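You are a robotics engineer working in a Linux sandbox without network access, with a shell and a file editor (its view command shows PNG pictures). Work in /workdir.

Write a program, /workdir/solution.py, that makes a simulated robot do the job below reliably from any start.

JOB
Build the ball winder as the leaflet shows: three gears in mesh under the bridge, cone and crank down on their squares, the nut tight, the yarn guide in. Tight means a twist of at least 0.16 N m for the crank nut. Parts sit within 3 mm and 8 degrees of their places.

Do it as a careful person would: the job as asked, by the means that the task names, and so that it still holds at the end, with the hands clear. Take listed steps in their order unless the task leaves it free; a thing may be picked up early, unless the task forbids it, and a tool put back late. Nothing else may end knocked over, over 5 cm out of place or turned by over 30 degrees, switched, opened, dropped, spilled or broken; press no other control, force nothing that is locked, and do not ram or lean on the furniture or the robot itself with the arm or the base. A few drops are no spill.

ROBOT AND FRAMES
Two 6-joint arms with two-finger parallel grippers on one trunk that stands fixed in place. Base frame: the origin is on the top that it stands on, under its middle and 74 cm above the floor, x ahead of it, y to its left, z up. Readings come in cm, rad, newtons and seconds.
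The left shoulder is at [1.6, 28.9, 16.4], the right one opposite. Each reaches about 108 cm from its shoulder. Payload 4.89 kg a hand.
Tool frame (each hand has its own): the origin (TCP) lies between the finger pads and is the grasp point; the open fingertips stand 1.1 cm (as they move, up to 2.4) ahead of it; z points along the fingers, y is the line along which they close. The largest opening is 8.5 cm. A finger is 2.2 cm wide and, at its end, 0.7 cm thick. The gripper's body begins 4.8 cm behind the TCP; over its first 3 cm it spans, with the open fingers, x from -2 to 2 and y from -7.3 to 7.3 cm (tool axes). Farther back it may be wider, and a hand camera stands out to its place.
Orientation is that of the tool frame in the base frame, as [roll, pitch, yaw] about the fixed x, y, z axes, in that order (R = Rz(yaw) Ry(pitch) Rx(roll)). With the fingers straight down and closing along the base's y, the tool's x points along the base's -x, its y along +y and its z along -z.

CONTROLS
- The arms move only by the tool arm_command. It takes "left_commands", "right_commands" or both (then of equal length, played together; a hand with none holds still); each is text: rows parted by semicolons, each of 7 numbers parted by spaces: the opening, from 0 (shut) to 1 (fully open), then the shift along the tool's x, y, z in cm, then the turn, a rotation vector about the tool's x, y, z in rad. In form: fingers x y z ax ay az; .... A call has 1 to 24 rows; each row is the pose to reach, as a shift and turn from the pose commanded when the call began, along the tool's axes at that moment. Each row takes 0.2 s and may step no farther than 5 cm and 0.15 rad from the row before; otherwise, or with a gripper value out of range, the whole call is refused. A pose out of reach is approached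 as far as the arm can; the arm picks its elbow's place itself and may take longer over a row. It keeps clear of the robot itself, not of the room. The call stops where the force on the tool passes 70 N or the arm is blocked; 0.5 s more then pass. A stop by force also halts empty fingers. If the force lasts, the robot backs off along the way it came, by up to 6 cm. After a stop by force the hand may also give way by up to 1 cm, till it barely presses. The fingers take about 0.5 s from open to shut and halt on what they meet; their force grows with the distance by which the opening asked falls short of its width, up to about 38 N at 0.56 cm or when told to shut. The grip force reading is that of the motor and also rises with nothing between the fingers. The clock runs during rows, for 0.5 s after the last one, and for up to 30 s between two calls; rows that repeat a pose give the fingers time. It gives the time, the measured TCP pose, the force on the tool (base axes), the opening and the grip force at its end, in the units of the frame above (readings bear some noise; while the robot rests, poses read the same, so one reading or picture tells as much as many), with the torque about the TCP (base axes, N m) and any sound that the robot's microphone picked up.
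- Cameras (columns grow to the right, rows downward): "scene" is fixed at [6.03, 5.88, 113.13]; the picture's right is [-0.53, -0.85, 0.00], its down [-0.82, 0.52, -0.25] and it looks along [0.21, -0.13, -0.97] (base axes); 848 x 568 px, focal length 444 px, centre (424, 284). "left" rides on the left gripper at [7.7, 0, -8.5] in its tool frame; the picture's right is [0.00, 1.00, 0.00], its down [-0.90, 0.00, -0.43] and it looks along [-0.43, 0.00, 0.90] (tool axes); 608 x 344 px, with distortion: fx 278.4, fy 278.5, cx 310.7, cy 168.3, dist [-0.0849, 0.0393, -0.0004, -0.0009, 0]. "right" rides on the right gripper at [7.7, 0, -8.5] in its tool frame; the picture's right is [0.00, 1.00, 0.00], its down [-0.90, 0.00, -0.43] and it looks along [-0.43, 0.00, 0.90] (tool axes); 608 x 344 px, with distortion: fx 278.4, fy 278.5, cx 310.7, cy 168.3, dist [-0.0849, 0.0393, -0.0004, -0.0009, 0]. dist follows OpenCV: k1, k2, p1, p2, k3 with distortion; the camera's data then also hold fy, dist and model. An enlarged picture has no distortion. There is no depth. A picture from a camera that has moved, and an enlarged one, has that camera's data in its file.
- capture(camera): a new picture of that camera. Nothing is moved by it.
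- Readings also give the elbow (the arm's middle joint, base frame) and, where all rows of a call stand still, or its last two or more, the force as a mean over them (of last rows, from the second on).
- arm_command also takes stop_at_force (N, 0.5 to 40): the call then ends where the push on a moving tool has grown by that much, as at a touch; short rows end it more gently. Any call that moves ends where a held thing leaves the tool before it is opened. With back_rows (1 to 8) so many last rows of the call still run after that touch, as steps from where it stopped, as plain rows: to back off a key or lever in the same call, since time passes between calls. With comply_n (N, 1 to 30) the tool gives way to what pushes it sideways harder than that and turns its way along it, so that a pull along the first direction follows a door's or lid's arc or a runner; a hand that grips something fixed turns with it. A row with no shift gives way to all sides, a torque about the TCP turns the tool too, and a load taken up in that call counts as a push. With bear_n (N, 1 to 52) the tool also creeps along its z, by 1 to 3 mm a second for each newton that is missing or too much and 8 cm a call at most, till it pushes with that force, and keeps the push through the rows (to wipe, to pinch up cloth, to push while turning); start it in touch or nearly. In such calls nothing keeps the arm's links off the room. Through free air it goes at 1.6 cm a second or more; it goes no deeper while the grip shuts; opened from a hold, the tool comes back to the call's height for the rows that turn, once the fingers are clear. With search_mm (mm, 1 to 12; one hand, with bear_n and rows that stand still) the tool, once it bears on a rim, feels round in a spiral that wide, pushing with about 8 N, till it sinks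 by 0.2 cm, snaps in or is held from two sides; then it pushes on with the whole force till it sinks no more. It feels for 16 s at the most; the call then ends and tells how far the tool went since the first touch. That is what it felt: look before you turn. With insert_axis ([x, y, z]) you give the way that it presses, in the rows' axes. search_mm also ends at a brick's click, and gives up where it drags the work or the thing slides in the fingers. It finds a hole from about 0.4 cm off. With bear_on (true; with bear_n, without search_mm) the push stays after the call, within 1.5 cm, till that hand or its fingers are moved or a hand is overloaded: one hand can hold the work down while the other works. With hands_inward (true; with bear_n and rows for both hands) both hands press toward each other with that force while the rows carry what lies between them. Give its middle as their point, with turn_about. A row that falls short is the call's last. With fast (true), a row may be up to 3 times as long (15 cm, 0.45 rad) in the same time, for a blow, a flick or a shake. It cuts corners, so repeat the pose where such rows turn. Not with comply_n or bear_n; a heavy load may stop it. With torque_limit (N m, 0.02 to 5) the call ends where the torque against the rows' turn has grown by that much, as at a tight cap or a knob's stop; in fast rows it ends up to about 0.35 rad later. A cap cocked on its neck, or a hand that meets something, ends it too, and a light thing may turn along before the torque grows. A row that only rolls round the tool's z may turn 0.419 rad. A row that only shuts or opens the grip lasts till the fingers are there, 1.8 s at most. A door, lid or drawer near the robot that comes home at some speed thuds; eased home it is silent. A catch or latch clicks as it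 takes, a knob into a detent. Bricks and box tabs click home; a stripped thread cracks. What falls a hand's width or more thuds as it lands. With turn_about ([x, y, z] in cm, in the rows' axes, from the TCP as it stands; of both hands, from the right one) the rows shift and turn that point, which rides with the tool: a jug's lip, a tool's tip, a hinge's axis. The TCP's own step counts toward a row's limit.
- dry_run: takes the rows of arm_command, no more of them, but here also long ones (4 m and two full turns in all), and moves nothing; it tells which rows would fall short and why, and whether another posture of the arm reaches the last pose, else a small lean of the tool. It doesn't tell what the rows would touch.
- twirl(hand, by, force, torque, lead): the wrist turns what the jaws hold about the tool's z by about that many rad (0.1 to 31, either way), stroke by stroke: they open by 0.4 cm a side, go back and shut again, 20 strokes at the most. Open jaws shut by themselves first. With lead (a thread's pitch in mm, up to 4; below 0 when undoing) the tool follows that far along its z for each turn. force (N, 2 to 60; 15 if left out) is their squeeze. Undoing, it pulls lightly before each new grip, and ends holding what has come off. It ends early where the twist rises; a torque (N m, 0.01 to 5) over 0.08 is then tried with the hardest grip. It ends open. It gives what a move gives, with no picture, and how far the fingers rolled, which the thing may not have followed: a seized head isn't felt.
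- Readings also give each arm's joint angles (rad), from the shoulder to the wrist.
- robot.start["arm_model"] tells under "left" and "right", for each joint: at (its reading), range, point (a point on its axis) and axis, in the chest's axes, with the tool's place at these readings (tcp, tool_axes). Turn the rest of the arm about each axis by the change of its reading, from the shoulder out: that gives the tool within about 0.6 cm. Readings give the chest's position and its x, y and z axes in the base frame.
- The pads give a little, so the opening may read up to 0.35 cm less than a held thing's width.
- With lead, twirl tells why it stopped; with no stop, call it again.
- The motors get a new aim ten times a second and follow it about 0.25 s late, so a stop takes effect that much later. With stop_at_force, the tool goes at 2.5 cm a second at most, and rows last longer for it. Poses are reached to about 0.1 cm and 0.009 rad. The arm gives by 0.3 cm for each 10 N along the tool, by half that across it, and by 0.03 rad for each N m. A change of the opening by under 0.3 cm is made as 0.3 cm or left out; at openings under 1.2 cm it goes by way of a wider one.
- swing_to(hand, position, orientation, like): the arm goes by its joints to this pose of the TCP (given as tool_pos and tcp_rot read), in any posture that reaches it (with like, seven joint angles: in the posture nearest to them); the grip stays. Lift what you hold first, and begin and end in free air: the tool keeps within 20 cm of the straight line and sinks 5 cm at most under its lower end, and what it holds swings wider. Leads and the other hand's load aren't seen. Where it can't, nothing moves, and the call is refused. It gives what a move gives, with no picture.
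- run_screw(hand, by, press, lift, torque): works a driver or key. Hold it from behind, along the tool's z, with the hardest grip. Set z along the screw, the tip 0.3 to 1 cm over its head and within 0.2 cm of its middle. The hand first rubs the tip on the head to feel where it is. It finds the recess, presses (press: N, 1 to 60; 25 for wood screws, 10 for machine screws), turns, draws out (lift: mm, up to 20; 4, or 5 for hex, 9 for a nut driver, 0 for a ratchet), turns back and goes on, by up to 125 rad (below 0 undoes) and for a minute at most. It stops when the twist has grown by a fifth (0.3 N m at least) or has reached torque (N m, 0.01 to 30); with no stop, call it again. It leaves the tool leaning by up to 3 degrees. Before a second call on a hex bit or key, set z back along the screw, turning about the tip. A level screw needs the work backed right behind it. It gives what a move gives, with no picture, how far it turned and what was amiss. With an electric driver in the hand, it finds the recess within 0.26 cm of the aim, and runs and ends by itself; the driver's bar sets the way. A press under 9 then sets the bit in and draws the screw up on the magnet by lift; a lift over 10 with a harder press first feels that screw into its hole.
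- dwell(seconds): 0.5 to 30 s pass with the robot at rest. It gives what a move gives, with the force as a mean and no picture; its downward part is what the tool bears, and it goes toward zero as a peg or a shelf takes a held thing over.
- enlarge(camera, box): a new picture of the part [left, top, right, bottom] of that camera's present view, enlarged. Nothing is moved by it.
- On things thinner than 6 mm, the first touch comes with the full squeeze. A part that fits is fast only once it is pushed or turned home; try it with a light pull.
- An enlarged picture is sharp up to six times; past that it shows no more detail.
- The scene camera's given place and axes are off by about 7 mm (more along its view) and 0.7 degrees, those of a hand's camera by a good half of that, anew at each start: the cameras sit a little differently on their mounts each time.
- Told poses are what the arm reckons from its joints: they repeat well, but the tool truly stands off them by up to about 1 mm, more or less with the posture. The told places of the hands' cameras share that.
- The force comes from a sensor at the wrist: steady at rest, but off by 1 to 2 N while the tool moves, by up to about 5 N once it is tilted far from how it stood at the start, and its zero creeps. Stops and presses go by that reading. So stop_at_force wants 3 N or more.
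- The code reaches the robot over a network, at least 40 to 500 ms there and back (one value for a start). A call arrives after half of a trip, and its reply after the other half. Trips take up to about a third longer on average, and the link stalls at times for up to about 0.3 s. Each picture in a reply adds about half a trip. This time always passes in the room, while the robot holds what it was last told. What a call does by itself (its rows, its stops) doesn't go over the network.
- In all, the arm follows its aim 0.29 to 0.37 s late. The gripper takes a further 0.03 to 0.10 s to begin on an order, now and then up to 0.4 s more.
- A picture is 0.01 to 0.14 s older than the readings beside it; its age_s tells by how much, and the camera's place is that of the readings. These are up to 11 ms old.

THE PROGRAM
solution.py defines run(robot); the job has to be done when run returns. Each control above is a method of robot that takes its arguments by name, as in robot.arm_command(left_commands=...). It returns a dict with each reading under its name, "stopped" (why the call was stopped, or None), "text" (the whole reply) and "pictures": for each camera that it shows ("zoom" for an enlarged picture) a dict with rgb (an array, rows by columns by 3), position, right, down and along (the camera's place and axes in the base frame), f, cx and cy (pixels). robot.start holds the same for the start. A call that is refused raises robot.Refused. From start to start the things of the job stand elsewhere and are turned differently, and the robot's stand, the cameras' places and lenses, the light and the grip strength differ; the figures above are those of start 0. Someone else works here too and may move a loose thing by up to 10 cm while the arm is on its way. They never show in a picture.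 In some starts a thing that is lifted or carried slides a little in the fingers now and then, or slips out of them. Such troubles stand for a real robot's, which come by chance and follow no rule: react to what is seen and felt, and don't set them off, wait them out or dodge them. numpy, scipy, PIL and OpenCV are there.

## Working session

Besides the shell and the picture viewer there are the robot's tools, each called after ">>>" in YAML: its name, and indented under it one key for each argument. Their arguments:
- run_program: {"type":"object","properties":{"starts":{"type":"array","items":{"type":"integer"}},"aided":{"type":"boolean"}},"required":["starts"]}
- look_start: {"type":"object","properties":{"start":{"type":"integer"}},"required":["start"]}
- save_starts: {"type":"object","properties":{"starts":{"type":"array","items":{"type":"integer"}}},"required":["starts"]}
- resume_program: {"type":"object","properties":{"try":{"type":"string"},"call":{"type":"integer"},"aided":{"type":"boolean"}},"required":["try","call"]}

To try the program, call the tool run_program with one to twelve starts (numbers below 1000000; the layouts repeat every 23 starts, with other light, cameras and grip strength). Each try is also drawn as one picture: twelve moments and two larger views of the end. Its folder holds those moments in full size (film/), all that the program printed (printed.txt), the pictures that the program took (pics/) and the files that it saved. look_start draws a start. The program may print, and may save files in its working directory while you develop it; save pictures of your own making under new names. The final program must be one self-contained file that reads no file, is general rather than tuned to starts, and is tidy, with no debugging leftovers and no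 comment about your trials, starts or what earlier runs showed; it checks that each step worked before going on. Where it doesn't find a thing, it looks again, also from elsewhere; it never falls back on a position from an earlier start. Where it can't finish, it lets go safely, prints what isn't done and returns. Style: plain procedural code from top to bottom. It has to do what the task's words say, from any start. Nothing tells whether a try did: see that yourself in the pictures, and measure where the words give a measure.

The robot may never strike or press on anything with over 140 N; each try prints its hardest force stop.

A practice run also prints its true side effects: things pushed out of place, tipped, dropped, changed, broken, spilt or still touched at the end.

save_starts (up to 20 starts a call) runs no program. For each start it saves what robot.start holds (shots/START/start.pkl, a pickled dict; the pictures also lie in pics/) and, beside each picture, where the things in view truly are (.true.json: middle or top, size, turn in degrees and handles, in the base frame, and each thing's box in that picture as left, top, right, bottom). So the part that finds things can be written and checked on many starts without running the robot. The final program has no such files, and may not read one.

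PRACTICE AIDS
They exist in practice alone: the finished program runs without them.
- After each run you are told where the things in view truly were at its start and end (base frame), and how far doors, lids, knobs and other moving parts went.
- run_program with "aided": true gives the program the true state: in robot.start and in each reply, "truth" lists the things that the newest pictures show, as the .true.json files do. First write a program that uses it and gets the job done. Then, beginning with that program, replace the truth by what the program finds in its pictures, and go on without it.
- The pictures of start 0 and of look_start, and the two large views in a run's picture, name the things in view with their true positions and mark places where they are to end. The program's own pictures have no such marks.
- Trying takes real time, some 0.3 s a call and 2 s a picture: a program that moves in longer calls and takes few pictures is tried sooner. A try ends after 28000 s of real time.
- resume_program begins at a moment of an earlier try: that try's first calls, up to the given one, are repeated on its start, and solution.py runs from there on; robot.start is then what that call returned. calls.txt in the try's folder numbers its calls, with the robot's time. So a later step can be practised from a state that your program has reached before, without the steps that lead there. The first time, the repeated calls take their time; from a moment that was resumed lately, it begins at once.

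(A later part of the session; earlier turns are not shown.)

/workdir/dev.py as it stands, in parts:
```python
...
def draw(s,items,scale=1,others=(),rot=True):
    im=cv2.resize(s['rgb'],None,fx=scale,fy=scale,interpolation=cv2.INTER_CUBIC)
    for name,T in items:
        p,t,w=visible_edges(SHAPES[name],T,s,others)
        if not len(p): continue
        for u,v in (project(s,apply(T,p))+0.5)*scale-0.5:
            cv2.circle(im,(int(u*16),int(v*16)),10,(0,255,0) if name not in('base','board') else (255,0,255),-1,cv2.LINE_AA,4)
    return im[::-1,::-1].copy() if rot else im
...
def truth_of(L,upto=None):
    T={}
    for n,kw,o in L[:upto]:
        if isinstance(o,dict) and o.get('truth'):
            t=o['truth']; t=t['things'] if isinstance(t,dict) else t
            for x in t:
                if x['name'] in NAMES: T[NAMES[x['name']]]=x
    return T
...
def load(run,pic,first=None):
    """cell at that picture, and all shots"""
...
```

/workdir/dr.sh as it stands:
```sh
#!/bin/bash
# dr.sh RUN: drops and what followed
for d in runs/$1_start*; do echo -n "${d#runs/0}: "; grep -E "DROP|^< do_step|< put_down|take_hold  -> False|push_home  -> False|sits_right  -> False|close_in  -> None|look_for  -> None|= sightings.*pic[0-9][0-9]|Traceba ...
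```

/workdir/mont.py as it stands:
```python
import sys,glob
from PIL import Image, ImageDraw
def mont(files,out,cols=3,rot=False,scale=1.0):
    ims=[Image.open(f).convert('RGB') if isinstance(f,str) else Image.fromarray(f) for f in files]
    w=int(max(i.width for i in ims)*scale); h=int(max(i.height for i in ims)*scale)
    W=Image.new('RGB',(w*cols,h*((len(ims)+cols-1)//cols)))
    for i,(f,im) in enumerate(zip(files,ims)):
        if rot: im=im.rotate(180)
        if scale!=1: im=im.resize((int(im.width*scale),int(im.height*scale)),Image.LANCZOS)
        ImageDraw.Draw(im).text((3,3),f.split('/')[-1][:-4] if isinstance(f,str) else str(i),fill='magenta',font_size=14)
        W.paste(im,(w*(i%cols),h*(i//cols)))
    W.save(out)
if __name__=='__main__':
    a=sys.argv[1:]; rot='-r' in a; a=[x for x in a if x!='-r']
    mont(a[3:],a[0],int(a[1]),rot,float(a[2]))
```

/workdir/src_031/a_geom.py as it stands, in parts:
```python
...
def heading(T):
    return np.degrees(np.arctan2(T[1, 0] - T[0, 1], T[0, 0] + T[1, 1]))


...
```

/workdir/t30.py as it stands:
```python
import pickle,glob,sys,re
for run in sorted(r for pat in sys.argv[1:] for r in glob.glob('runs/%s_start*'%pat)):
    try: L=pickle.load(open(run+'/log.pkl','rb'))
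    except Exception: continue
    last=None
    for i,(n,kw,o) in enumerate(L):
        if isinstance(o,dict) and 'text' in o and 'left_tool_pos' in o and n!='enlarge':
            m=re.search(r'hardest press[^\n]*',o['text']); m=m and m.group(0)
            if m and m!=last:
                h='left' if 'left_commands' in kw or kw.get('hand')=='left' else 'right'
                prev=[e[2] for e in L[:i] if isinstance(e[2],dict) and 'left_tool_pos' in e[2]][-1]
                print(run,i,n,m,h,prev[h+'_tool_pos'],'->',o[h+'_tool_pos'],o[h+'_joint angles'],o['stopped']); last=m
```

```bash
cd /workdir; ./dr.sh 032 | cut -c1-400; python3 t30.py 032
```

```text
32_start100: ok TH! 
   idler (39 13 13) [40.7 17.1 2.1] tilt 0 : ok slip PUSH! ok pd ok 
   guide (31 -22 13) [37.0 -22.2 1.5] tilt 90 : slip ok 
32_start101: ok 
   idler (26 6 13) [28.9 8.9 3.3] tilt 28 : slip 
   idler (22 1 9) [29.9 8.7 3.6] tilt 5 : ok pd ok 
   cone (25 -4 16) [29.6 -6.9 5.9] tilt 5 : ok 
   guide (22 -9 13) [31.3 -13.5 1.5] tilt 90 : pd 
   guide (22 -10 12) [22.7 -9.2 7.7] tilt 0 : ok 
32_start102: slip 
   large (22 3 13) [19.9 3.8 3.6] tilt 20 : ok 
   idler (38 18 14) [38.3 21.2 2.1] tilt 0 : ok 
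   bridge (27 -1 11) [33.7 -0.7 2.1] tilt 160 : slip pd slip pd pd pd slip pd pd pd pd pd pd slip pd pd pd ok pd 
   nut (35 -4 11) [38.0 -6.3 2.3] tilt 90 : pd ok 
   cone (27 -7 15) [40.1 -2.2 3.7] tilt 108 : pd 
   cone (36 -15 16) [38.8 -18.5 4.9] tilt 0 : ok 
32_start97: ok 
   small (28 4 11) [27.8 8.7 3.6] tilt 57 : pd 
   small (24 -1 11) [27.3 1.6 4.5] tilt 0 : PUSH! PUSH! PUSH! PUSH! pd PUSH! PUSH! PUSH! PUSH! pd PUSH! PUSH! PUSH! PUSH! pd PUSH! PUSH! PUSH! PUSH! pd PUSH! PUSH! PUSH! PUSH! pd PUSH! PUSH! PUSH! PUSH! pd PUSH! PUSH! PUSH! PUSH! pd PUSH! PUSH! PUSH! PUSH! pd PUSH! PUSH! PUSH! PUSH! pd PUSH! PUSH! PUSH! PUSH! pd PUSH! ok pd SIT! 
   crank (20 8 12) [19.6 8.7 7.9] tilt 20 : 
   crank (19 8 12) [19.6 8.7 7.9] tilt 20 : sv pd pd pd SIT! pd pd pd pd pd pd ok pd pd pd pd pd pd 
   nut (20 1 13) [25.8 -1.7 3.5] tilt 90 : sv sv CI! sv CI! sv sv sv LF! ok pd pd pd 
   cone (25 -12 16) [28.8 -14.5 4.9] tilt 0 : pd 
   cone (34 -20 16) [36.8 -23.3 4.9] tilt 0 : pd pd pd pd pd pd pd pd ok 
   guide (20 -16 13) [24.3 -14.1 1.9] tilt 84 : CI! sv CI! sv CI! sv CI! sv sv sv CI! sv sv CI! sv TH! sv sv CI! sv CI! sv CI! sv CI! sv CI! sv CI! ok 
32_start98: 
   large (20 18 12) [19.1 21.8 3.3] tilt 0 : ok slip TH! ok 
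   bridge (28 2 13) [31.9 2.2 2.1] tilt 12 : ok 
   crank (17 -1 11) [8.0 0.0 1.3] tilt 90 : CI! CI! CI! CI! CI! CI! CI! CI! CI! CI! CI! CI! CI! ok pd pd ok 
   cone (26 -6 16) [31.3 -9.6 5.5] tilt 10 : ok 
   guide (24 -12 13) [28.6 -10.1 1.5] tilt 90 : TH! TH! TH! TH! TH! TH! TH! TH! TH! TH! TH! TH! TH! ok 
32_start99: 
   large (24 12 14) [22.9 15.9 3.3] tilt 0 : ok 
   bridge (35 -2 13) [39.1 -2.9 2.2] tilt 0 : 
   bridge (33 -2 13) [36.5 -2.8 2.0] tilt 13 : pd pd pd pd pd pd pd pd pd pd pd pd ok 
   crank (25 3 16) [17.3 3.3 1.5] tilt 108 : pd pd 
   crank (35 -4 13) [42.5 1.4 3.7] tilt 11 : ok pd 
   nut (34 -2 11) [37.6 -6.3 1.9] tilt 0 : ok 
   cone (30 -10 16) [33.6 -13.6 6.2] tilt 24 : 
   cone (30 -9 15) [40.4 -11.6 3.7] tilt 108 : pd ok 
```

```bash
cd /workdir && grep -n "DROP guide" -A60 runs/032_start98/notes.txt | grep -v "dry:" | cut -c1-250 | head -80
```

```text
520:    DROP guide from [ 24.62 -12.25  13.98] truth [28.6, -10.1, 1.5] tilt 90 yaw -11.0
521-    > lose  right #549 t=1351
522-    < lose  -> False  
523-  < fit_part  -> False  
524-  > look_for  guide #551 t=1355
525-    > search_near  guide (23.84 -13.15 0.90 h-179.2 t0.2) #551 t=1355
526-      = locate  guide [pic107] (23.84 -13.15 0.90 h-179.2 t0.2) 13.00 -> [0.55 (27.40 -14.93 4.26 h86.0 t104.4)]  (36s)
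527-      > confirm  guide (27.40 -14.93 4.26 h86.0 t104.4) #555 t=1359
528-        = locate  guide [pic108] (27.40 -14.93 4.26 h86.0 t104.4) -> [0.65 (27.58 -15.27 1.39 h-9.2 t85.3)]  (7s)
529-        = locate  guide [pic108 pic109] (27.58 -15.27 1.39 h-9.2 t85.3) -> [0.46 (27.51 -15.25 1.67 h170.7 t91.0)]  (8s)
530-      < confirm  -> [pic108 pic109]  (15s)
531-    < search_near  -> [pic108 pic109]  (52s)
532-  < look_for  -> [pic108 pic109]  (52s)
533-  > close_in  guide [pic108 pic109] #563 t=1405
534-    refined guide [pic110] 0.63 (27.69 -15.13 0.65 h-12.7 t86.5) by [ 0.12  0.13 -0.6 ] [ 4.49 -0.35  0.79]
535-    refined guide [pic108 pic109 pic110] 0.48 (27.60 -15.26 1.48 h170.7 t90.8) by [-0.04 -0.13  0.43] [-4.23  0.52 -0.61]
536-  < close_in  -> plan[right direct=False cost=19.5 w=3.2/5.4 G=(-0.00 -3.15 5.50 h90.0 t90.0)]  (3s)
537-  = is_seated  guide -> False off [  4.86  -6.16  -1.11 -85.92   7.07 -10.49] 
538-  > take_hold  guide plan[right direct=False cost=19.5 w=3.2/5.4 G=(-0.00 -3.15 5.50 h90.0 t90.0)] #567 t=1422
539-    #569 t=1428 arm_command {'stop_at_force': 8} [28.5, -10.22, 4.91] F [0.5, -1.4, -0.7] M [0.21, 0.06, 0.05] w 3.25 |  []
540-  < take_hold  -> False  
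541-  > look_for  guide #572 t=1432
542-    > confirm  guide (27.58 -15.40 1.43 h-12.7 t86.5) #572 t=1432
543-      = locate  guide [pic111] (27.58 -15.40 1.43 h-12.7 t86.5) -> [0.65 (27.63 -15.22 1.61 h169.3 t90.7)]  (7s)
544-      = locate  guide [pic111 pic112] (27.63 -15.22 1.61 h169.3 t90.7) -> [0.50 (27.52 -15.23 1.66 h171.0 t91.0)]  (9s)
545-    < confirm  -> [pic111 pic112]  (16s)
546-  < look_for  -> [pic111 pic112]  (16s)
547-  > close_in  guide [pic111 pic112] #580 t=1449
548-    refined guide [pic113] 0.47 (27.58 -15.31 1.47 h167.6 t91.9) by [ 0.03 -0.07 -0.27] [-0.14  3.86  0.27]
549-    refined guide [pic111 pic112 pic113] 0.48 (27.62 -15.26 1.45 h170.9 t90.5) by [0.05 0.04 0.1 ] [ 0.63 -3.62 -0.05]
550-  < close_in  -> plan[right direct=False cost=21.0 w=3.2/5.4 G=(-0.00 -3.15 5.50 h-90.0 t90.0)]  (4s)
551-  = is_seated  guide -> False off [  4.91  -5.95  -0.93 -89.94   7.48 -10.86] 
552-  > take_hold  guide plan[right direct=False cost=21.0 w=3.2/5.4 G=(-0.00 -3.15 5.50 h-90.0 t90.0)] #584 t=1469
553-    #586 t=1475 arm_command {'stop_at_force': 8} [28.58, -9.7, 4.76] F [0.6, -1.2, -0.7] M [0.18, 0.06, 0.04] w 3.19 |  []
554-  < take_hold  -> False  
555-  > look_for  guide #589 t=1480
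556-    > confirm  guide (27.63 -15.20 1.60 h170.9 t90.5) #589 t=1480
557-      = locate  guide [pic114] (27.63 -15.20 1.60 h170.9 t90.5) -> [0.61 (27.65 -15.36 1.59 h8.0 t87.3)]  (9s)
558-      = locate  guide [pic114 pic115] (27.65 -15.36 1.59 h8.0 t87.3) -> [0.51 (27.55 -15.24 1.49 h-10.2 t89.3)]  (10s)
559-    < confirm  -> [pic114 pic115]  (19s)
560-  < look_for  -> [pic114 pic115]  (19s)
561-  > close_in  guide [pic114 pic115] #597 t=1498
562-    refined guide [pic116] 0.68 (27.64 -15.08 0.58 h-11.3 t86.0) by [ 0.08  0.15 -0.61] [ 3.06 -1.77  0.05]
563-    refined guide [pic114 pic115 pic116] 0.55 (27.60 -15.24 1.43 h169.8 t90.4) by [-0.03 -0.14  0.45] [-4.56 -0.17 -0.17]
564-  < close_in  -> plan[right direct=False cost=21.5 w=3.2/5.4 G=(-0.00 -3.15 5.50 h90.0 t90.0)]  (4s)
565-  = is_seated  guide -> False off [  4.85  -6.16  -1.14 -85.22   8.62  -9.35] 
566-  > take_hold  guide plan[right direct=False cost=21.5 w=3.2/5.4 G=(-0.00 -3.15 5.50 h90.0 t90.0)] #602 t=1521
567-    #604 t=1527 arm_command {'stop_at_force': 8} [28.61, -10.24, 4.87] F [0.2, -0.7, -0.5] M [0.11, 0.02, 0.03] w 3.25 |  []
568-  < take_hold  -> False  
569-  > look_for  guide #607 t=1533
570-    > confirm  guide (27.57 -15.41 1.39 h-11.3 t86.0) #607 t=1533
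571-      = locate  guide [pic117] (27.57 -15.41 1.39 h-11.3 t86.0) -> [0.56 (27.56 -15.28 1.41 h-7.5 t85.2)]  (8s)
572-      = locate  guide [pic117 pic118] (27.56 -15.28 1.41 h-7.5 t85.2) -> [0.56 (27.55 -15.50 1.44 h-8.7 t86.8)]  (9s)
573-    < confirm  -> [pic117 pic118]  (17s)
574-  < look_for  -> [pic117 pic118]  (17s)
575-  > close_in  guide [pic117 pic118] #615 t=1550
576-    refined guide [pic119] 0.50 (27.51 -15.49 1.08 h-3.0 t87.5) by [-0.03  0.02 -0.43] [0.37 5.83 0.22]
577-    refined guide [pic117 pic118 pic119] 0.51 (27.55 -15.33 1.23 h-8.2 t88.4) by [0.04 0.16 0.07] [-1.85 -4.97 -0.2 ]
578-  < close_in  -> plan[right direct=False cost=22.1 w=3.2/5.4 G=(-0.00 -2.90 5.50 h-90.0 t90.0)]  (4s)
579-  = is_seated  guide -> False off [  4.87  -6.    -1.04 -87.26  11.28  -6.8 ] 
580-  > take_hold  guide plan[right direct=False cost=22.1 w=3.2/5.4 G=(-0.00 -2.90 5.50 h-90.0 t90.0)] #620 t=1573
```

```bash
cd /workdir && grep -n "DROP small" runs/032_start97/notes.txt; awk '/DROP small/{n++} n>=2' runs/032_start97/notes.txt | grep -v "dry:" | cut -c1-290 | head -64
```

```text
89:    DROP small from [28.44  4.62 11.53] truth [27.8, 8.7, 3.6] tilt 57 yaw -120.0
133:    DROP small from [24.09 -1.38 11.94] truth [27.3, 1.6, 4.5] tilt 0 yaw 131.0
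    DROP small from [24.09 -1.38 11.94] truth [27.3, 1.6, 4.5] tilt 0 yaw 131.0
    > lose  left #164 t=327
    < lose  -> False  
  < fit_part  -> False  
  > look_for  small #166 t=331
    > search_near  small (24.94 0.85 0.91 h-54.9 t0.2) #166 t=331
      = locate  small [pic31] (24.94 0.85 0.91 h-54.9 t0.2) 13.00 -> [0.63 (27.24 1.56 2.23 h131.2 t0.9)]  
      > confirm  small (27.24 1.56 2.23 h131.2 t0.9) #170 t=336
        = locate  small [pic32] (27.24 1.56 2.23 h131.2 t0.9) -> [0.75 (27.29 1.52 2.37 h131.5 t0.1)]  
      < confirm  -> [pic32]  
    < search_near  -> [pic32]  
  < look_for  -> [pic32]  
  > close_in  small [pic32] #174 t=341
    refined small [pic33] 0.59 (27.28 1.54 2.21 h131.4 t0.1) by [-0.01  0.03 -0.16] [-0.19 -0.04 -0.07]
    refined small [pic32 pic33] 0.63 (27.29 1.52 2.16 h131.4 t0.0) by [ 0.01 -0.02 -0.05] [0.15 0.04 0.02]
  < close_in  -> plan[left direct=True cost=0.5 w=4.0/6.2 G=(0.00 -0.00 3.82 h180.0 t0.0)]  
  = is_seated  small -> False off [ 0.64 -6.08 -0.24  0.01 -0.02  6.25] 
  > take_hold  small plan[left direct=True cost=0.5 w=4.0/6.2 G=(0.00 -0.00 3.82 h180.0 t0.0)] #178 t=347
    #180 t=353 arm_command {'stop_at_force': 8} [27.3, 1.51, 5.96] F [-0.2, 0.0, -0.3] M [0.0, -0.01, 0.01] w 4.03 |  []
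  < take_hold  -> True  
  > lift  small plan[left direct=True cost=0.5 w=4.0/6.2 G=(0.00 -0.00 3.82 h180.0 t0.0)] #181 t=355
    #182 t=359 arm_command {'comply_n': 2, 'stop_at_force': 25} [27.26, 1.52, 7.99] F [0.5, -0.8, -1.2] M [0.11, 0.07, -0.02] w 2.2 |  []
  < lift  -> True  
  > fit_part  small plan[left direct=True cost=0.5 w=4.0/6.2 G=(0.00 -0.00 3.82 h180.0 t0.0)] #182 t=359
    = follow_base  [pic34] -> True (22.63 1.97 -0.00 h0.2 t0.0) sup 0.87 
    refined small [pic35] 0.59 (22.67 -2.42 8.28 h89.5 t0.5) by [0.03 0.05 0.05] [-0.43  0.37  0.2 ]
    > push_home  left small (22.65 -2.47 2.40 h89.1 t0.0) #187 t=364
      #189 t=372 arm_command {'comply_n': 2, 'stop_at_force': 18} [22.65, -2.52, 8.72] F [-0.4, 0.7, 2.4] M [0.05, 0.07, 0.0] w 2.2 |  []
      #190 t=377 arm_command {'comply_n': 2, 'stop_at_force': 18} [22.63, -2.56, 6.57] F [-0.5, 0.6, 16.3] M [0.13, 0.11, 0.0] w 2.2 |  []
      #191 t=382 arm_command {'bear_n': 12, 'search_mm': 3, 'insert_axis': [-0.007, -0.0056, 1.0]} [22.62, -2.6, 6.6] F [0.5, -0.3, 1.2] M [0.07, 0.12, 0.02] w 2.2 | row 2 (left hand): it sank and bears again, or is held from two sides; the  ['the left tool went since the first touch: [-0.
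      #192 t=384 arm_command {'comply_n': 2, 'stop_at_force': 18} [22.64, -2.6, 6.58] F [0.3, -0.7, 1.4] M [0.11, 0.11, 0.01] w 2.2 | row 5 (left hand): the force on the tool changed by as much as was asked; t []
    < push_home  -> False  
    #193 t=389 arm_command {'comply_n': 2, 'stop_at_force': 25} [22.65, -2.6, 9.22] F [0.0, -0.3, -1.2] M [0.04, 0.01, -0.02] w 2.2 |  []
    #194 t=394 arm_command {'comply_n': 2, 'stop_at_force': 25} [22.63, -2.58, 11.93] F [0.5, -0.8, -1.2] M [0.1, 0.09, -0.02] w 2.2 |  []
    = follow_base  [pic36] -> True (22.62 1.98 0.00 h0.2 t0.0) sup 0.90 
    refined small [pic37] 0.42 (22.65 -2.44 8.72 h89.2 t3.0) by [-0.03  0.18  0.52] [-2.96 -0.37  0.08]
    refined small [pic37] 0.60 (22.65 -2.40 8.71 h89.2 t0.3) by [-0.03 -0.01  0.01] [ 0.12 -0.42  0.11]
    refined small [pic37] 0.30 (22.68 -2.14 9.68 h90.5 t23.6) by [ 0.   -0.02 -0.1 ] [0.39 0.36 1.44]
    refined small [pic37] 0.60 (22.65 -2.40 8.71 h89.2 t0.3) by [-0.03  0.3   0.31] [-3.88 -0.35  0.07]
    > push_home  left small (22.64 -2.46 2.40 h89.1 t0.0) #199 t=397
      #201 t=405 arm_command {'comply_n': 2, 'stop_at_force': 18} [22.64, -2.61, 8.04] F [0.1, -0.7, -0.7] M [0.09, 0.02, 0.01] w 2.2 |  []
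      #202 t=409 arm_command {'comply_n': 2, 'stop_at_force': 18} [22.67, -2.58, 6.6] F [-0.6, 0.0, 1.4] M [0.08, -0.02, -0.01] w 2.2 | row 17 (left hand): the force on the tool changed by as much as was asked;  []
      #203 t=416 arm_command {'bear_n': 12, 'search_mm': 3, 'insert_axis': [-0.012, 0.0036, 0.9999]} [22.65, -2.57, 6.59] F [0.3, -0.7, 1.4] M [0.05, 0.04, 0.01] w 2.2 | row 2 (left hand): it sank and bears again, or is held from two sides; the  ['the left tool went since the first touch: 
      #204 t=418 arm_command {'comply_n': 2, 'stop_at_force': 18} [22.65, -2.58, 6.58] F [0.4, -0.8, 1.8] M [0.05, 0.06, 0.0] w 2.2 | row 7 (left hand): the force on the tool changed by as much as was asked; t []
    < push_home  -> False  
    #205 t=422 arm_command {'comply_n': 2, 'stop_at_force': 25} [22.64, -2.58, 8.98] F [0.0, -0.5, -1.0] M [0.03, 0.0, -0.02] w 2.2 |  []
    #206 t=427 arm_command {'comply_n': 2, 'stop_at_force': 25} [22.65, -2.58, 11.44] F [-0.4, -0.1, -1.1] M [0.02, -0.05, -0.02] w 2.2 |  []
    = follow_base  [pic38] -> True (22.62 1.99 0.00 h0.2 t0.0) sup 0.88 
    refined small [pic39] 0.61 (22.64 -2.40 8.19 h89.2 t0.6) by [-0.    0.    0.01] [ 0.44  0.08 -0.05]
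    > push_home  left small (22.64 -2.45 2.40 h89.1 t0.0) #211 t=430
      #213 t=438 arm_command {'comply_n': 2, 'stop_at_force': 18} [22.67, -2.58, 8.06] F [-0.1, -0.8, -0.2] M [0.1, 0.0, 0.01] w 2.2 |  []
      #214 t=442 arm_command {'comply_n': 2, 'stop_at_force': 18} [22.67, -2.57, 6.59] F [-0.2, -0.5, 1.5] M [0.16, 0.0, -0.01] w 2.2 | row 17 (left hand): the force on the tool changed by as much as was asked;  []
      #215 t=448 arm_command {'bear_n': 12, 'search_mm': 3, 'insert_axis': [0.003, -0.0066, 1.0]} [22.67, -2.49, 6.6] F [-1.0, -0.8, 1.6] M [0.15, -0.11, 0.0] w 2.2 | row 2 (left hand): it sank and bears again, or is held from two sides; the  ['the left tool went since the first touch: [0.
      #216 t=450 arm_command {'comply_n': 2, 'stop_at_force': 18} [22.68, -2.49, 6.59] F [-0.6, -0.8, 1.5] M [0.1, -0.05, 0.0] w 2.2 | row 8 (left hand): the force on the tool changed by as much as was asked; t []
    < push_home  -> False  
    #217 t=454 arm_command {'comply_n': 2, 'stop_at_force': 25} [22.65, -2.52, 8.96] F [0.0, -0.4, -1.4] M [0.05, 0.01, -0.02] w 2.2 |  []
    #218 t=459 arm_command {'comply_n': 2, 'stop_at_force': 25} [22.67, -2.52, 11.44] F [-0.3, -0.5, -0.9] M [0.05, -0.03, -0.02] w 2.2 |  []
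    = follow_base  [pic40] -> True (22.65 2.00 0.00 h0.3 t0.0) sup 0.89 
    refined small [pic41] 0.60 (22.70 -2.41 8.14 h89.3 t1.2) by [ 0.01 -0.06 -0.03] [ 1.22 -0.07  0.21]
    > push_home  left small (22.67 -2.44 2.40 h89.1 t0.0) #223 t=462
      #225 t=470 arm_command {'comply_n': 2, 'stop_at_force': 18} [22.67, -2.49, 8.12] F [-0.3, -0.3, -0.6] M [0.03, -0.03, 0.01] w 2.2 |  []
      #226 t=474 arm_command {'comply_n': 2, 'stop_at_force': 18} [22.69, -2.49, 6.6] F [-0.6, -0.1, 1.9] M [0.12, -0.03, -0.01] w 2.2 | row 17 (left hand): the force on the tool changed by as much as was asked;  []
      #227 t=480 arm_command {'bear_n': 12, 'search_mm': 3, 'insert_axis': [0.021, 0.0016, 0.9998]} [22.55, -2.52, 6.62] F [0.5, -0.1, 0.7] M [0.06, 0.0, 0.0] w 2.2 | row 2 (left hand): it sank and bears again, or is held from two sides; the  ['the left tool went since the first touch: [-0
      #228 t=482 arm_command {'comply_n': 2, 'stop_at_force': 18} [22.58, -2.53, 6.6] F [-0.6, 0.0, 2.0] M [0.07, -0.1, -0.01] w 2.2 | row 7 (left hand): the force on the tool changed by as much as was asked; t []
```

```bash
cd /workdir && cat > t41.py <<'E'
from dev import *
run=sys.argv[1]; pics=[int(a) for a in sys.argv[2:]]
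cell,shots,L,PP=load(run,pics[0])
ims=[]
for p in pics:
    s=shots[p]; P=PP[p]; items=[(n,T) for n,T in P['at'].items() if n!='board']+[(n,s['tool']@g) for h,(n,g) in P['held'].items() if h==s['hand']]
    ims.append(draw(s,items,1)); ims.append(s['rgb'][::-1,::-1])
    k=[i for i,e in enumerate(L) if e[0]=='enlarge'][p]
    print(p,{n:(t['centre'],t['yaw'],t['tilt']) for n,t in truth_of(L,k+1).items() if n!='board'})
    print('  ',{n:(T[:3,3].round(2).tolist(),round(heading(T),1)) for n,T in P['at'].items()})
h=max(i.shape[0] for i in ims); w=max(i.shape[1] for i in ims)
ims=[cv2.resize(i,(700,int(700*h/w))) for i in ims]
cv2.imwrite('v/a.png',np.vstack([np.hstack(ims[i:i+2]) for i in range(0,len(ims),2)])[...,::-1])
E
python3 t41.py runs/032_start97 33 34 35; grep -n "push_home  -> True" -B14 runs/032_start97/notes.txt | sed -n '30,50p' | cut -c1-250
```

```text
33 {'large': ([22.7, 8.2, 4.7], 99.0, 0), 'idler': ([22.7, 1.8, 3.5], 172.0, 0), 'small': ([27.3, 1.6, 4.5], 131.0, 0), 'bridge': ([34.2, 2.0, 2.2], -90.0, 0), 'cone': ([37.8, -15.8, 4.9], -95.0, 0), 'crank': ([10.7, -24.3, 2.2], 32.0, 0), 'guide': ([28.7, -29.0, 6.5], -90.0, 0), 'nut': ([24.9, -28.7, 1.9], -117.0, 0), 'base': ([22.7, 2.0, 4.7], -90.0, 0)}
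   {'base': ([22.66, 1.94, -0.0], np.float64(0.3)), 'board': ([30.69, 1.99, -0.0], np.float64(0.1)), 'guide': ([28.75, -29.01, 1.3], np.float64(90.1)), 'bridge': ([34.19, 2.0, 1.7], np.float64(0.1)), 'cone': ([37.71, -15.66, 0.9], np.float64(0.0)), 'nut': ([25.05, -28.55, 0.9], np.float64(11.2)), 'crank': ([8.81, -25.58, 0.0], np.float64(30.0)), 'large': ([22.66, 8.16, 2.45], np.float64(-0.0)), 'idler': ([22.65, 1.78, 2.42], np.float64(-39.1)), 'small': ([27.29, 1.52, 2.37], np.float64(131.5))}
34 {'large': ([22.7, 8.2, 4.7], 99.0, 0), 'idler': ([22.7, 1.8, 3.5], 172.0, 0), 'small': ([22.7, -2.4, 10.6], 89.0, 1), 'bridge': ([34.2, 2.0, 2.2], -90.0, 0), 'cone': ([37.8, -15.8, 4.9], -95.0, 0), 'crank': ([10.7, -24.3, 2.2], 32.0, 0), 'guide': ([28.7, -29.0, 6.5], -90.0, 0), 'nut': ([24.9, -28.7, 1.9], -117.0, 0), 'base': ([22.7, 2.0, 4.7], -90.0, 0)}
   {'base': ([22.66, 1.94, -0.0], np.float64(0.3)), 'board': ([30.69, 1.99, -0.0], np.float64(0.1)), 'guide': ([28.75, -29.01, 1.3], np.float64(90.1)), 'bridge': ([34.19, 2.0, 1.7], np.float64(0.1)), 'cone': ([37.71, -15.66, 0.9], np.float64(0.0)), 'nut': ([25.05, -28.55, 0.9], np.float64(11.2)), 'crank': ([8.81, -25.58, 0.0], np.float64(30.0)), 'large': ([22.66, 8.16, 2.45], np.float64(-0.0)), 'idler': ([22.65, 1.78, 2.42], np.float64(-39.1))}
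35 {'large': ([22.7, 8.2, 4.7], 99.0, 0), 'idler': ([22.7, 1.8, 3.5], 172.0, 0), 'small': ([22.7, -2.4, 10.6], 89.0, 1), 'bridge': ([34.2, 2.0, 2.2], -90.0, 0), 'cone': ([37.8, -15.8, 4.9], -95.0, 0), 'crank': ([10.7, -24.3, 2.2], 32.0, 0), 'guide': ([28.7, -29.0, 6.5], -90.0, 0), 'nut': ([24.9, -28.7, 1.9], -117.0, 0), 'base': ([22.7, 2.0, 4.7], -90.0, 0)}
   {'base': ([22.63, 1.97, -0.0], np.float64(0.2)), 'board': ([30.69, 1.99, -0.0], np.float64(0.1)), 'guide': ([28.75, -29.01, 1.3], np.float64(90.1)), 'bridge': ([34.19, 2.0, 1.7], np.float64(0.1)), 'cone': ([37.71, -15.66, 0.9], np.float64(0.0)), 'nut': ([25.05, -28.55, 0.9], np.float64(11.2)), 'crank': ([8.81, -25.58, 0.0], np.float64(30.0)), 'large': ([22.64, 8.19, 2.45], np.float64(-0.1)), 'idler': ([22.62, 1.82, 2.42], np.float64(-39.1))}
63-      #94 t=171 arm_command {'comply_n': 2, 'stop_at_force': 18} [22.66, 1.81, 6.12] F [-3.5, 2.7, 9.4] M [0.19, 0.02, 0.02] w 2.2 |  []
64:    < push_home  -> True  
--
797-      #862 t=2067 arm_command {'bear_n': 12, 'search_mm': 3, 'insert_axis': [-0.002, 0.0036, 1.0]} [21.95, -2.05, 6.97] F [-0.2, -1.2, 0.1] M [0.18, -0.13, 0.01] w 2.17 | row 2 (left hand): it sank and bears again, or is held from two sides; the 
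798-      #863 t=2070 arm_command {'comply_n': 2, 'stop_at_force': 18} [21.97, -2.06, 6.86] F [-0.3, -2.1, -1.5] M [0.13, -0.14, 0.01] w 2.17 | row 8 (left hand): the force on the tool changed by as much as was asked; t []
799-    < push_home  -> False  
800-    #864 t=2074 arm_command {'comply_n': 2, 'stop_at_force': 25} [21.96, -2.06, 9.46] F [-1.2, -1.3, -1.7] M [0.18, -0.18, -0.02] w 2.17 |  []
801-    #865 t=2079 arm_command {'comply_n': 2, 'stop_at_force': 25} [21.97, -2.05, 11.99] F [-0.6, -1.3, -1.6] M [0.19, -0.08, -0.02] w 2.17 |  []
802-    = follow_base  [pic146] -> True (22.16 2.37 0.00 h-2.1 t0.0) sup 0.75 
803-    refined small [pic147] 0.41 (21.90 -2.02 8.54 h122.4 t2.9) by [-0.16  0.13  0.34] [-2.31 -1.35 -0.23]
804-    refined small [pic147] 0.40 (21.91 -2.01 8.34 h-165.3 t4.5) by [-0.18  0.12  0.35] [ 3.76 -7.56 71.7 ]
805-    refined small [pic147] 0.62 (21.91 -2.02 8.43 h122.5 t1.0) by [ 0.02 -0.06 -0.06] [ 0.49  0.97 -0.14]
806-    refined small [pic147] 0.62 (21.91 -2.02 8.43 h122.5 t1.0) by [ 0.01 -0.05  0.04] [-2.25 -1.94 -0.1 ]
807-    > push_home  left small (21.99 -2.07 2.40 h122.7 t0.0) #870 t=2083
808-      #872 t=2090 arm_command {'comply_n': 2, 'stop_at_force': 18} [22.03, -2.14, 10.28] F [-1.6, -1.1, -1.6] M [0.24, -0.14, -0.02] w 2.17 | row 12 (left hand): the force on the tool changed by as much as was asked;  []
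809-      #873 t=2096 arm_command {'bear_n': 12, 'search_mm': 3, 'insert_axis': [0.014, -0.0016, 0.9999]} [21.94, -1.96, 5.96] F [-0.9, -1.3, -0.1] M [0.13, -0.15, 0.02] w 2.17 | row 2 (left hand): it sank and bears again, or is held from two sides; 
810-      #874 t=2098 arm_command {'comply_n': 2, 'stop_at_force': 18} [21.94, -1.96, 5.95] F [-2.3, 0.9, 7.0] M [0.15, -0.13, 0.01] w 2.17 |  []
811:    < push_home  -> True  
--
827-    refined bridge [pic150 pic151] 0.70 (34.19 1.94 1.80 h0.3 t1.0) by [ 0.02 -0.01 -0.  ] [0.1  0.8  0.07]
828-  < close_in  -> plan[left direct=True cost=1.1 w=5.6/7.8 G=(0.00 -0.50 1.99 h-90.0 t0.0)]  
```

View /workdir/v/a.png

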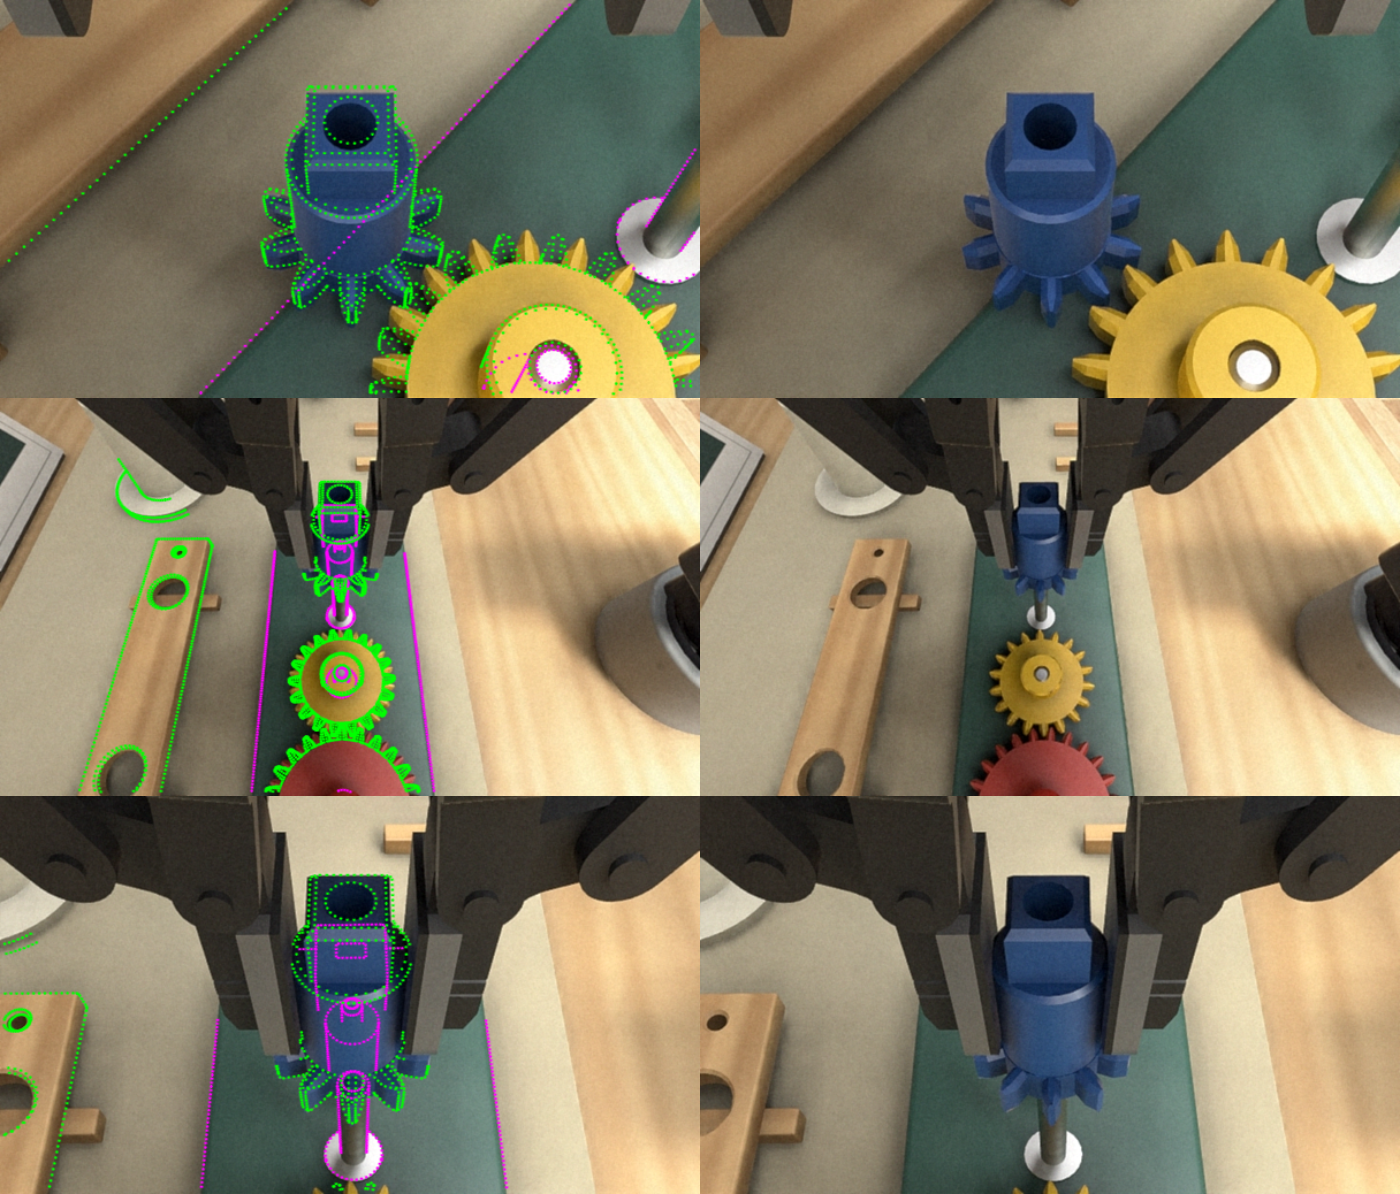

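```bash
cd /workdir && awk '/do_step  crank/{n++} n>=1' runs/032_start97/notes.txt | grep -v "dry:\|refined\|arm_command" | cut -c1-190 | head -150
```

```text
> do_step  crank #906 t=2151
  > look_for  crank #906 t=2151
    > confirm  crank (8.81 -25.58 0.00 h30.0 t0.0) #906 t=2151
      = locate  crank [pic156] (8.81 -25.58 0.00 h30.0 t0.0) -> [0.71 (8.69 -25.46 0.16 h31.4 t0.3)]  
    < confirm  -> [pic156]  
  < look_for  -> [pic156]  
  > close_in  crank [pic156] #912 t=2163
  < close_in  -> plan[right direct=False cost=13.7 w=3.4/5.6 G=(5.17 0.22 4.62 h60.0 t10.0)]  
  = is_seated  crank -> False off [-11.77 -34.6   -5.87   0.25   0.61  33.89] 
  > take_hold  crank plan[right direct=False cost=13.7 w=3.4/5.6 G=(5.17 0.22 4.62 h60.0 t10.0)] #916 t=2170
  < take_hold  -> True  
  > lift  crank plan[right direct=False cost=13.7 w=3.4/5.6 G=(5.17 0.22 4.62 h60.0 t10.0)] #919 t=2178
  < lift  -> True  
  > put_down  crank plan[right direct=False cost=13.7 w=3.4/5.6 G=(5.17 0.22 4.62 h60.0 t10.0)] #920 t=2179
  < put_down  -> None  
  > look_for  crank #928 t=2200
    > confirm  crank (44.06 -24.91 0.97 h-179.9 t0.3) #928 t=2200
      = locate  crank [pic159] (44.06 -24.91 0.97 h-179.9 t0.3) -> [0.69 (44.20 -24.86 1.03 h179.7 t0.4)]  
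    < confirm  -> [pic159]  
  < look_for  -> [pic159]  
  > close_in  crank [pic159] #932 t=2204
  < close_in  -> plan[right direct=True cost=0.9 w=4.4/6.6 G=(2.20 -0.00 2.70 h180.0 t0.0)]  
  = is_seated  crank -> False off [-22.11  32.51  -5.03  -0.14   0.44   2.02] 
  > take_hold  crank plan[right direct=True cost=0.9 w=4.4/6.6 G=(2.20 -0.00 2.70 h180.0 t0.0)] #936 t=2212
  < take_hold  -> True  
  > lift  crank plan[right direct=True cost=0.9 w=4.4/6.6 G=(2.20 -0.00 2.70 h180.0 t0.0)] #939 t=2220
  < lift  -> True  
  > fit_part  crank plan[right direct=True cost=0.9 w=4.4/6.6 G=(2.20 -0.00 2.70 h180.0 t0.0)] #940 t=2222
    = follow_base  [pic161] -> True (22.19 2.40 0.02 h-2.2 t0.0) sup 0.30 
    > push_home  right crank (22.43 8.62 6.02 h177.5 t0.0) #946 t=2231
    < push_home  -> True  
  < fit_part  -> True  
  > sits_right  right crank #952 t=2248
    = follow_base  [pic163] -> True (21.90 2.41 0.02 h-2.3 t0.0) sup 0.24 
    = is_seated  crank -> False off [-0.42  0.    0.03  0.08  5.23  0.42] 
  < sits_right  -> False  
  > look_for  crank #956 t=2251
    > confirm  crank (22.66 8.60 6.05 h177.8 t5.3) #956 t=2251
      = locate  crank [pic165] (22.66 8.60 6.05 h177.8 t5.3) -> [0.68 (22.54 8.54 6.14 h177.9 t4.4)]  (17s)
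      = locate  crank [pic165 pic166] (22.54 8.54 6.14 h177.9 t4.4) -> [0.64 (22.55 8.53 6.08 h177.9 t5.0)]  (18s)
    < confirm  -> [pic165 pic166]  (36s)
  < look_for  -> [pic165 pic166]  (36s)
  > close_in  crank [pic165 pic166] #966 t=2285
  < close_in  -> plan[left direct=True cost=1.4 w=4.4/6.6 G=(2.20 -0.00 2.70 h180.0 t0.0)]  
  = is_seated  crank -> False off [-0.33  0.07  0.07  0.11  4.83  0.49] 
  > take_hold  crank plan[left direct=True cost=1.4 w=4.4/6.6 G=(2.20 -0.00 2.70 h180.0 t0.0)] #970 t=2308
  < take_hold  -> True  
  > lift  crank plan[left direct=True cost=1.4 w=4.4/6.6 G=(2.20 -0.00 2.70 h180.0 t0.0)] #973 t=2316
  < lift  -> True  
  > fit_part  crank plan[left direct=True cost=1.4 w=4.4/6.6 G=(2.20 -0.00 2.70 h180.0 t0.0)] #974 t=2321
    DROP crank from [20.34  8.71 12.42] truth [19.6, 8.7, 7.9] tilt 20 yaw 178.0
    > lose  left #979 t=2328
    < lose  -> False  
  < fit_part  -> False  
  > look_for  crank #981 t=2332
    > search_near  crank (22.31 8.55 0.90 h177.7 t0.2) #981 t=2332
      = locate  crank [pic168] (22.31 8.55 0.90 h177.7 t0.2) 13.00 -> [0.46 (22.53 8.45 6.36 h177.2 t18.2)]  (72s)
      > confirm  crank (22.53 8.45 6.36 h177.2 t18.2) #985 t=2335
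        = locate  crank [pic169] (22.53 8.45 6.36 h177.2 t18.2) -> [0.69 (22.56 8.55 6.73 h178.0 t19.9)]  (17s)
        = locate  crank [pic169 pic170] (22.56 8.55 6.73 h178.0 t19.9) -> [0.65 (22.55 8.55 6.71 h178.0 t20.3)]  (17s)
      < confirm  -> [pic169 pic170]  (34s)
    < search_near  -> [pic169 pic170]  (107s)
  < look_for  -> [pic169 pic170]  (107s)
  > close_in  crank [pic169 pic170] #993 t=2391
  < close_in  -> plan[left direct=True cost=4.5 w=4.4/6.6 G=(2.20 0.00 2.70 h0.0 t0.0)]  
  = is_seated  crank -> False off [-0.34  0.05  0.69 -0.07 20.24  0.65] 
  > take_hold  crank plan[left direct=True cost=4.5 w=4.4/6.6 G=(2.20 0.00 2.70 h0.0 t0.0)] #998 t=2419
  < take_hold  -> True  
  > lift  crank plan[left direct=True cost=4.5 w=4.4/6.6 G=(2.20 0.00 2.70 h0.0 t0.0)] #1001 t=2426
  < lift  -> True  
  > fit_part  crank plan[left direct=True cost=4.5 w=4.4/6.6 G=(2.20 0.00 2.70 h0.0 t0.0)] #1002 t=2431
    DROP crank from [19.87  8.71 12.66] truth [19.6, 8.7, 7.9] tilt 20 yaw 178.0
    > lose  left #1007 t=2437
    < lose  -> False  
  < fit_part  -> False  
  > look_for  crank #1009 t=2441
    > search_near  crank (21.75 8.55 0.90 h177.0 t0.0) #1009 t=2441
      = locate  crank [pic172] (21.75 8.55 0.90 h177.0 t0.0) 13.00 -> [0.62 (25.96 7.99 7.54 h-93.1 t14.2)]  (75s)
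      > confirm  crank (25.96 7.99 7.54 h-93.1 t14.2) #1013 t=2445
        = locate  crank [pic173] (25.96 7.99 7.54 h-93.1 t14.2) -> [0.53 (25.87 8.22 7.57 h-92.1 t2.2)]  (16s)
        = locate  crank [pic173 pic174] (25.87 8.22 7.57 h-92.1 t2.2) -> [0.24 (25.87 9.07 6.02 h102.2 t67.7)]  (16s)
      < confirm  -> None  (32s)
      = locate  crank [pic175] (21.75 8.55 0.90 h177.0 t0.0) 13.00 -> [0.35 (25.52 3.36 6.09 h-92.2 t10.0)]  (69s)
      > confirm  crank (25.52 3.36 6.09 h-92.2 t10.0) #1025 t=2520
        = locate  crank [pic176] (25.52 3.36 6.09 h-92.2 t10.0) -> [0.27 (25.68 -3.54 6.00 h-90.7 t42.4)]  (15s)
        = locate  crank [pic176 pic177] (25.68 -3.54 6.00 h-90.7 t42.4) -> [0.17 (25.74 0.55 4.65 h88.4 t49.1)]  (16s)
      < confirm  -> None  (32s)
    < search_near  -> None  (209s)
    = sightings  crank [pic178 pic179 pic180 pic181] -> [[0.15 (20.51 5.35 0.90 h160.0 t0.0)] [0.07 (20.11 14.05 0.90 h-160.0 t0.0)] [0.05 (13.50 27.50 0.90 h-90.0 t0.0)] [0.03 (13.35 38.30 
    > confirm  crank (20.51 5.35 0.90 h160.0 t0.0) #1055 t=2622
      = locate  crank [pic182] (20.51 5.35 0.90 h160.0 t0.0) -> [0.29 (19.32 5.83 6.81 h92.0 t33.9)]  (15s)
      = locate  crank [pic182 pic183] (19.32 5.83 6.81 h92.0 t33.9) -> [0.00 (19.32 5.83 6.81 h92.0 t33.9)]  (16s)
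    < confirm  -> None  (32s)
    > confirm  crank (20.11 14.05 0.90 h-160.0 t0.0) #1065 t=2656
      = locate  crank [pic184] (20.11 14.05 0.90 h-160.0 t0.0) -> [0.46 (18.97 8.99 7.36 h-92.6 t7.0)]  (15s)
      = locate  crank [pic184 pic185] (18.97 8.99 7.36 h-92.6 t7.0) -> [0.48 (21.83 8.62 7.86 h-2.1 t19.4)]  (16s)
    < confirm  -> [pic184 pic185]  (32s)
  < look_for  -> [pic184 pic185]  (277s)
  > close_in  crank [pic184 pic185] #1073 t=2696
  < close_in  -> plan[left direct=False cost=37.9 w=4.5/6.7 G=(-2.55 -0.23 -0.08 h8.6 t79.3)]  (11s)
  = is_seated  crank -> False off [  0.01  -0.06   1.85  -1.29 159.21   0.84] 
  > take_hold  crank plan[left direct=False cost=37.9 w=4.5/6.7 G=(-2.55 -0.23 -0.08 h8.6 t79.3)] #1077 t=2729
  < take_hold  -> True  
  > lift  crank plan[left direct=False cost=37.9 w=4.5/6.7 G=(-2.55 -0.23 -0.08 h8.6 t79.3)] #1080 t=2736
  < lift  -> True  
  > put_down  crank plan[left direct=False cost=37.9 w=4.5/6.7 G=(-2.55 -0.23 -0.08 h8.6 t79.3)] #1082 t=2743
  < put_down  -> None  
  > look_for  crank #1090 t=2760
    > confirm  crank (37.76 23.24 6.93 h-93.4 t40.5) #1090 t=2760
      = locate  crank [pic188] (37.76 23.24 6.93 h-93.4 t40.5) -> [0.00 (37.76 23.24 6.93 h-93.4 t40.5)]  (6s)
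    < confirm  -> None  (7s)
    > search_near  crank (37.76 23.24 6.93 h-93.4 t40.5) #1094 t=2766
      = locate  crank [pic189] (37.76 23.24 6.93 h-93.4 t40.5) 13.00 -> [0.63 (44.63 11.94 1.10 h141.2 t0.7)]  
      > confirm  crank (44.63 11.94 1.10 h141.2 t0.7) #1098 t=2777
        = locate  crank [pic190] (44.63 11.94 1.10 h141.2 t0.7) -> [0.67 (44.60 11.96 1.05 h141.2 t0.2)]  
      < confirm  -> [pic190]  
    < search_near  -> [pic190]  
  < look_for  -> [pic190]  (9s)
  > close_in  crank [pic190] #1102 t=2783
  < close_in  -> plan[left direct=True cost=0.8 w=4.4/6.6 G=(2.20 -0.00 2.70 h180.0 t0.0)]  
  = is_seated  crank -> False off [-18.35  -4.34  -5.     0.41   0.3  -35.98] 
  > take_hold  crank plan[left direct=True cost=0.8 w=4.4/6.6 G=(2.20 -0.00 2.70 h180.0 t0.0)] #1106 t=2789
  < take_hold  -> True  
  > lift  crank plan[left direct=True cost=0.8 w=4.4/6.6 G=(2.20 -0.00 2.70 h180.0 t0.0)] #1109 t=2797
  < lift  -> True  
  > fit_part  crank plan[left direct=True cost=0.8 w=4.4/6.6 G=(2.20 -0.00 2.70 h180.0 t0.0)] #1110 t=2799
    = follow_base  [pic192] -> False (21.90 2.41 0.02 h-2.3 t0.0) sup 0.22 
  < fit_part  -> False  
  > put_down  crank plan[left direct=True cost=0.8 w=4.4/6.6 G=(2.20 -0.00 2.70 h180.0 t0.0)] #1114 t=2805
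  < put_down  -> None  
  > look_for  crank #1120 t=2819
    > confirm  crank (40.03 19.96 1.02 h179.6 t0.2) #1120 t=2819
      = locate  crank [pic194] (40.03 19.96 1.02 h179.6 t0.2) -> [0.55 (40.04 19.95 1.15 h179.7 t0.3)]  
    < confirm  -> [pic194]  
  < look_for  -> [pic194]  
  > close_in  crank [pic194] #1124 t=2823
  < close_in  -> plan[left direct=True cost=4.7 w=4.4/6.6 G=(1.55 0.00 2.93 h180.0 t20.0)]  
  = is_seated  crank -> False off [-14.29 -12.13  -4.94  -0.03   0.25   2.37] 
  > take_hold  crank plan[left direct=True cost=4.7 w=4.4/6.6 G=(1.55 0.00 2.93 h180.0 t20.0)] #1128 t=2828
  < take_hold  -> True  
  > lift  crank plan[left direct=True cost=4.7 w=4.4/6.6 G=(1.55 0.00 2.93 h180.0 t20.0)] #1131 t=2834
  < lift  -> True  
  > fit_part  crank plan[left direct=True cost=4.7 w=4.4/6.6 G=(1.55 0.00 2.93 h180.0 t20.0)] #1132 t=2836
    = follow_base  [pic196] -> False (21.90 2.41 0.02 h-2.3 t0.0) sup 0.22 
  < fit_part  -> False  
  > put_down  crank plan[left direct=True cost=4.7 w=4.4/6.6 G=(1.55 0.00 2.93 h180.0 t20.0)] #1136 t=2842
  < put_down  -> None  
  > look_for  crank #1144 t=2858
    > confirm  crank (40.21 20.01 1.43 h-179.8 t5.1) #1144 t=2858
      = locate  crank [pic198] (40.21 20.01 1.43 h-179.8 t5.1) -> [0.54 (40.19 20.02 1.20 h-179.7 t0.5)]  
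```

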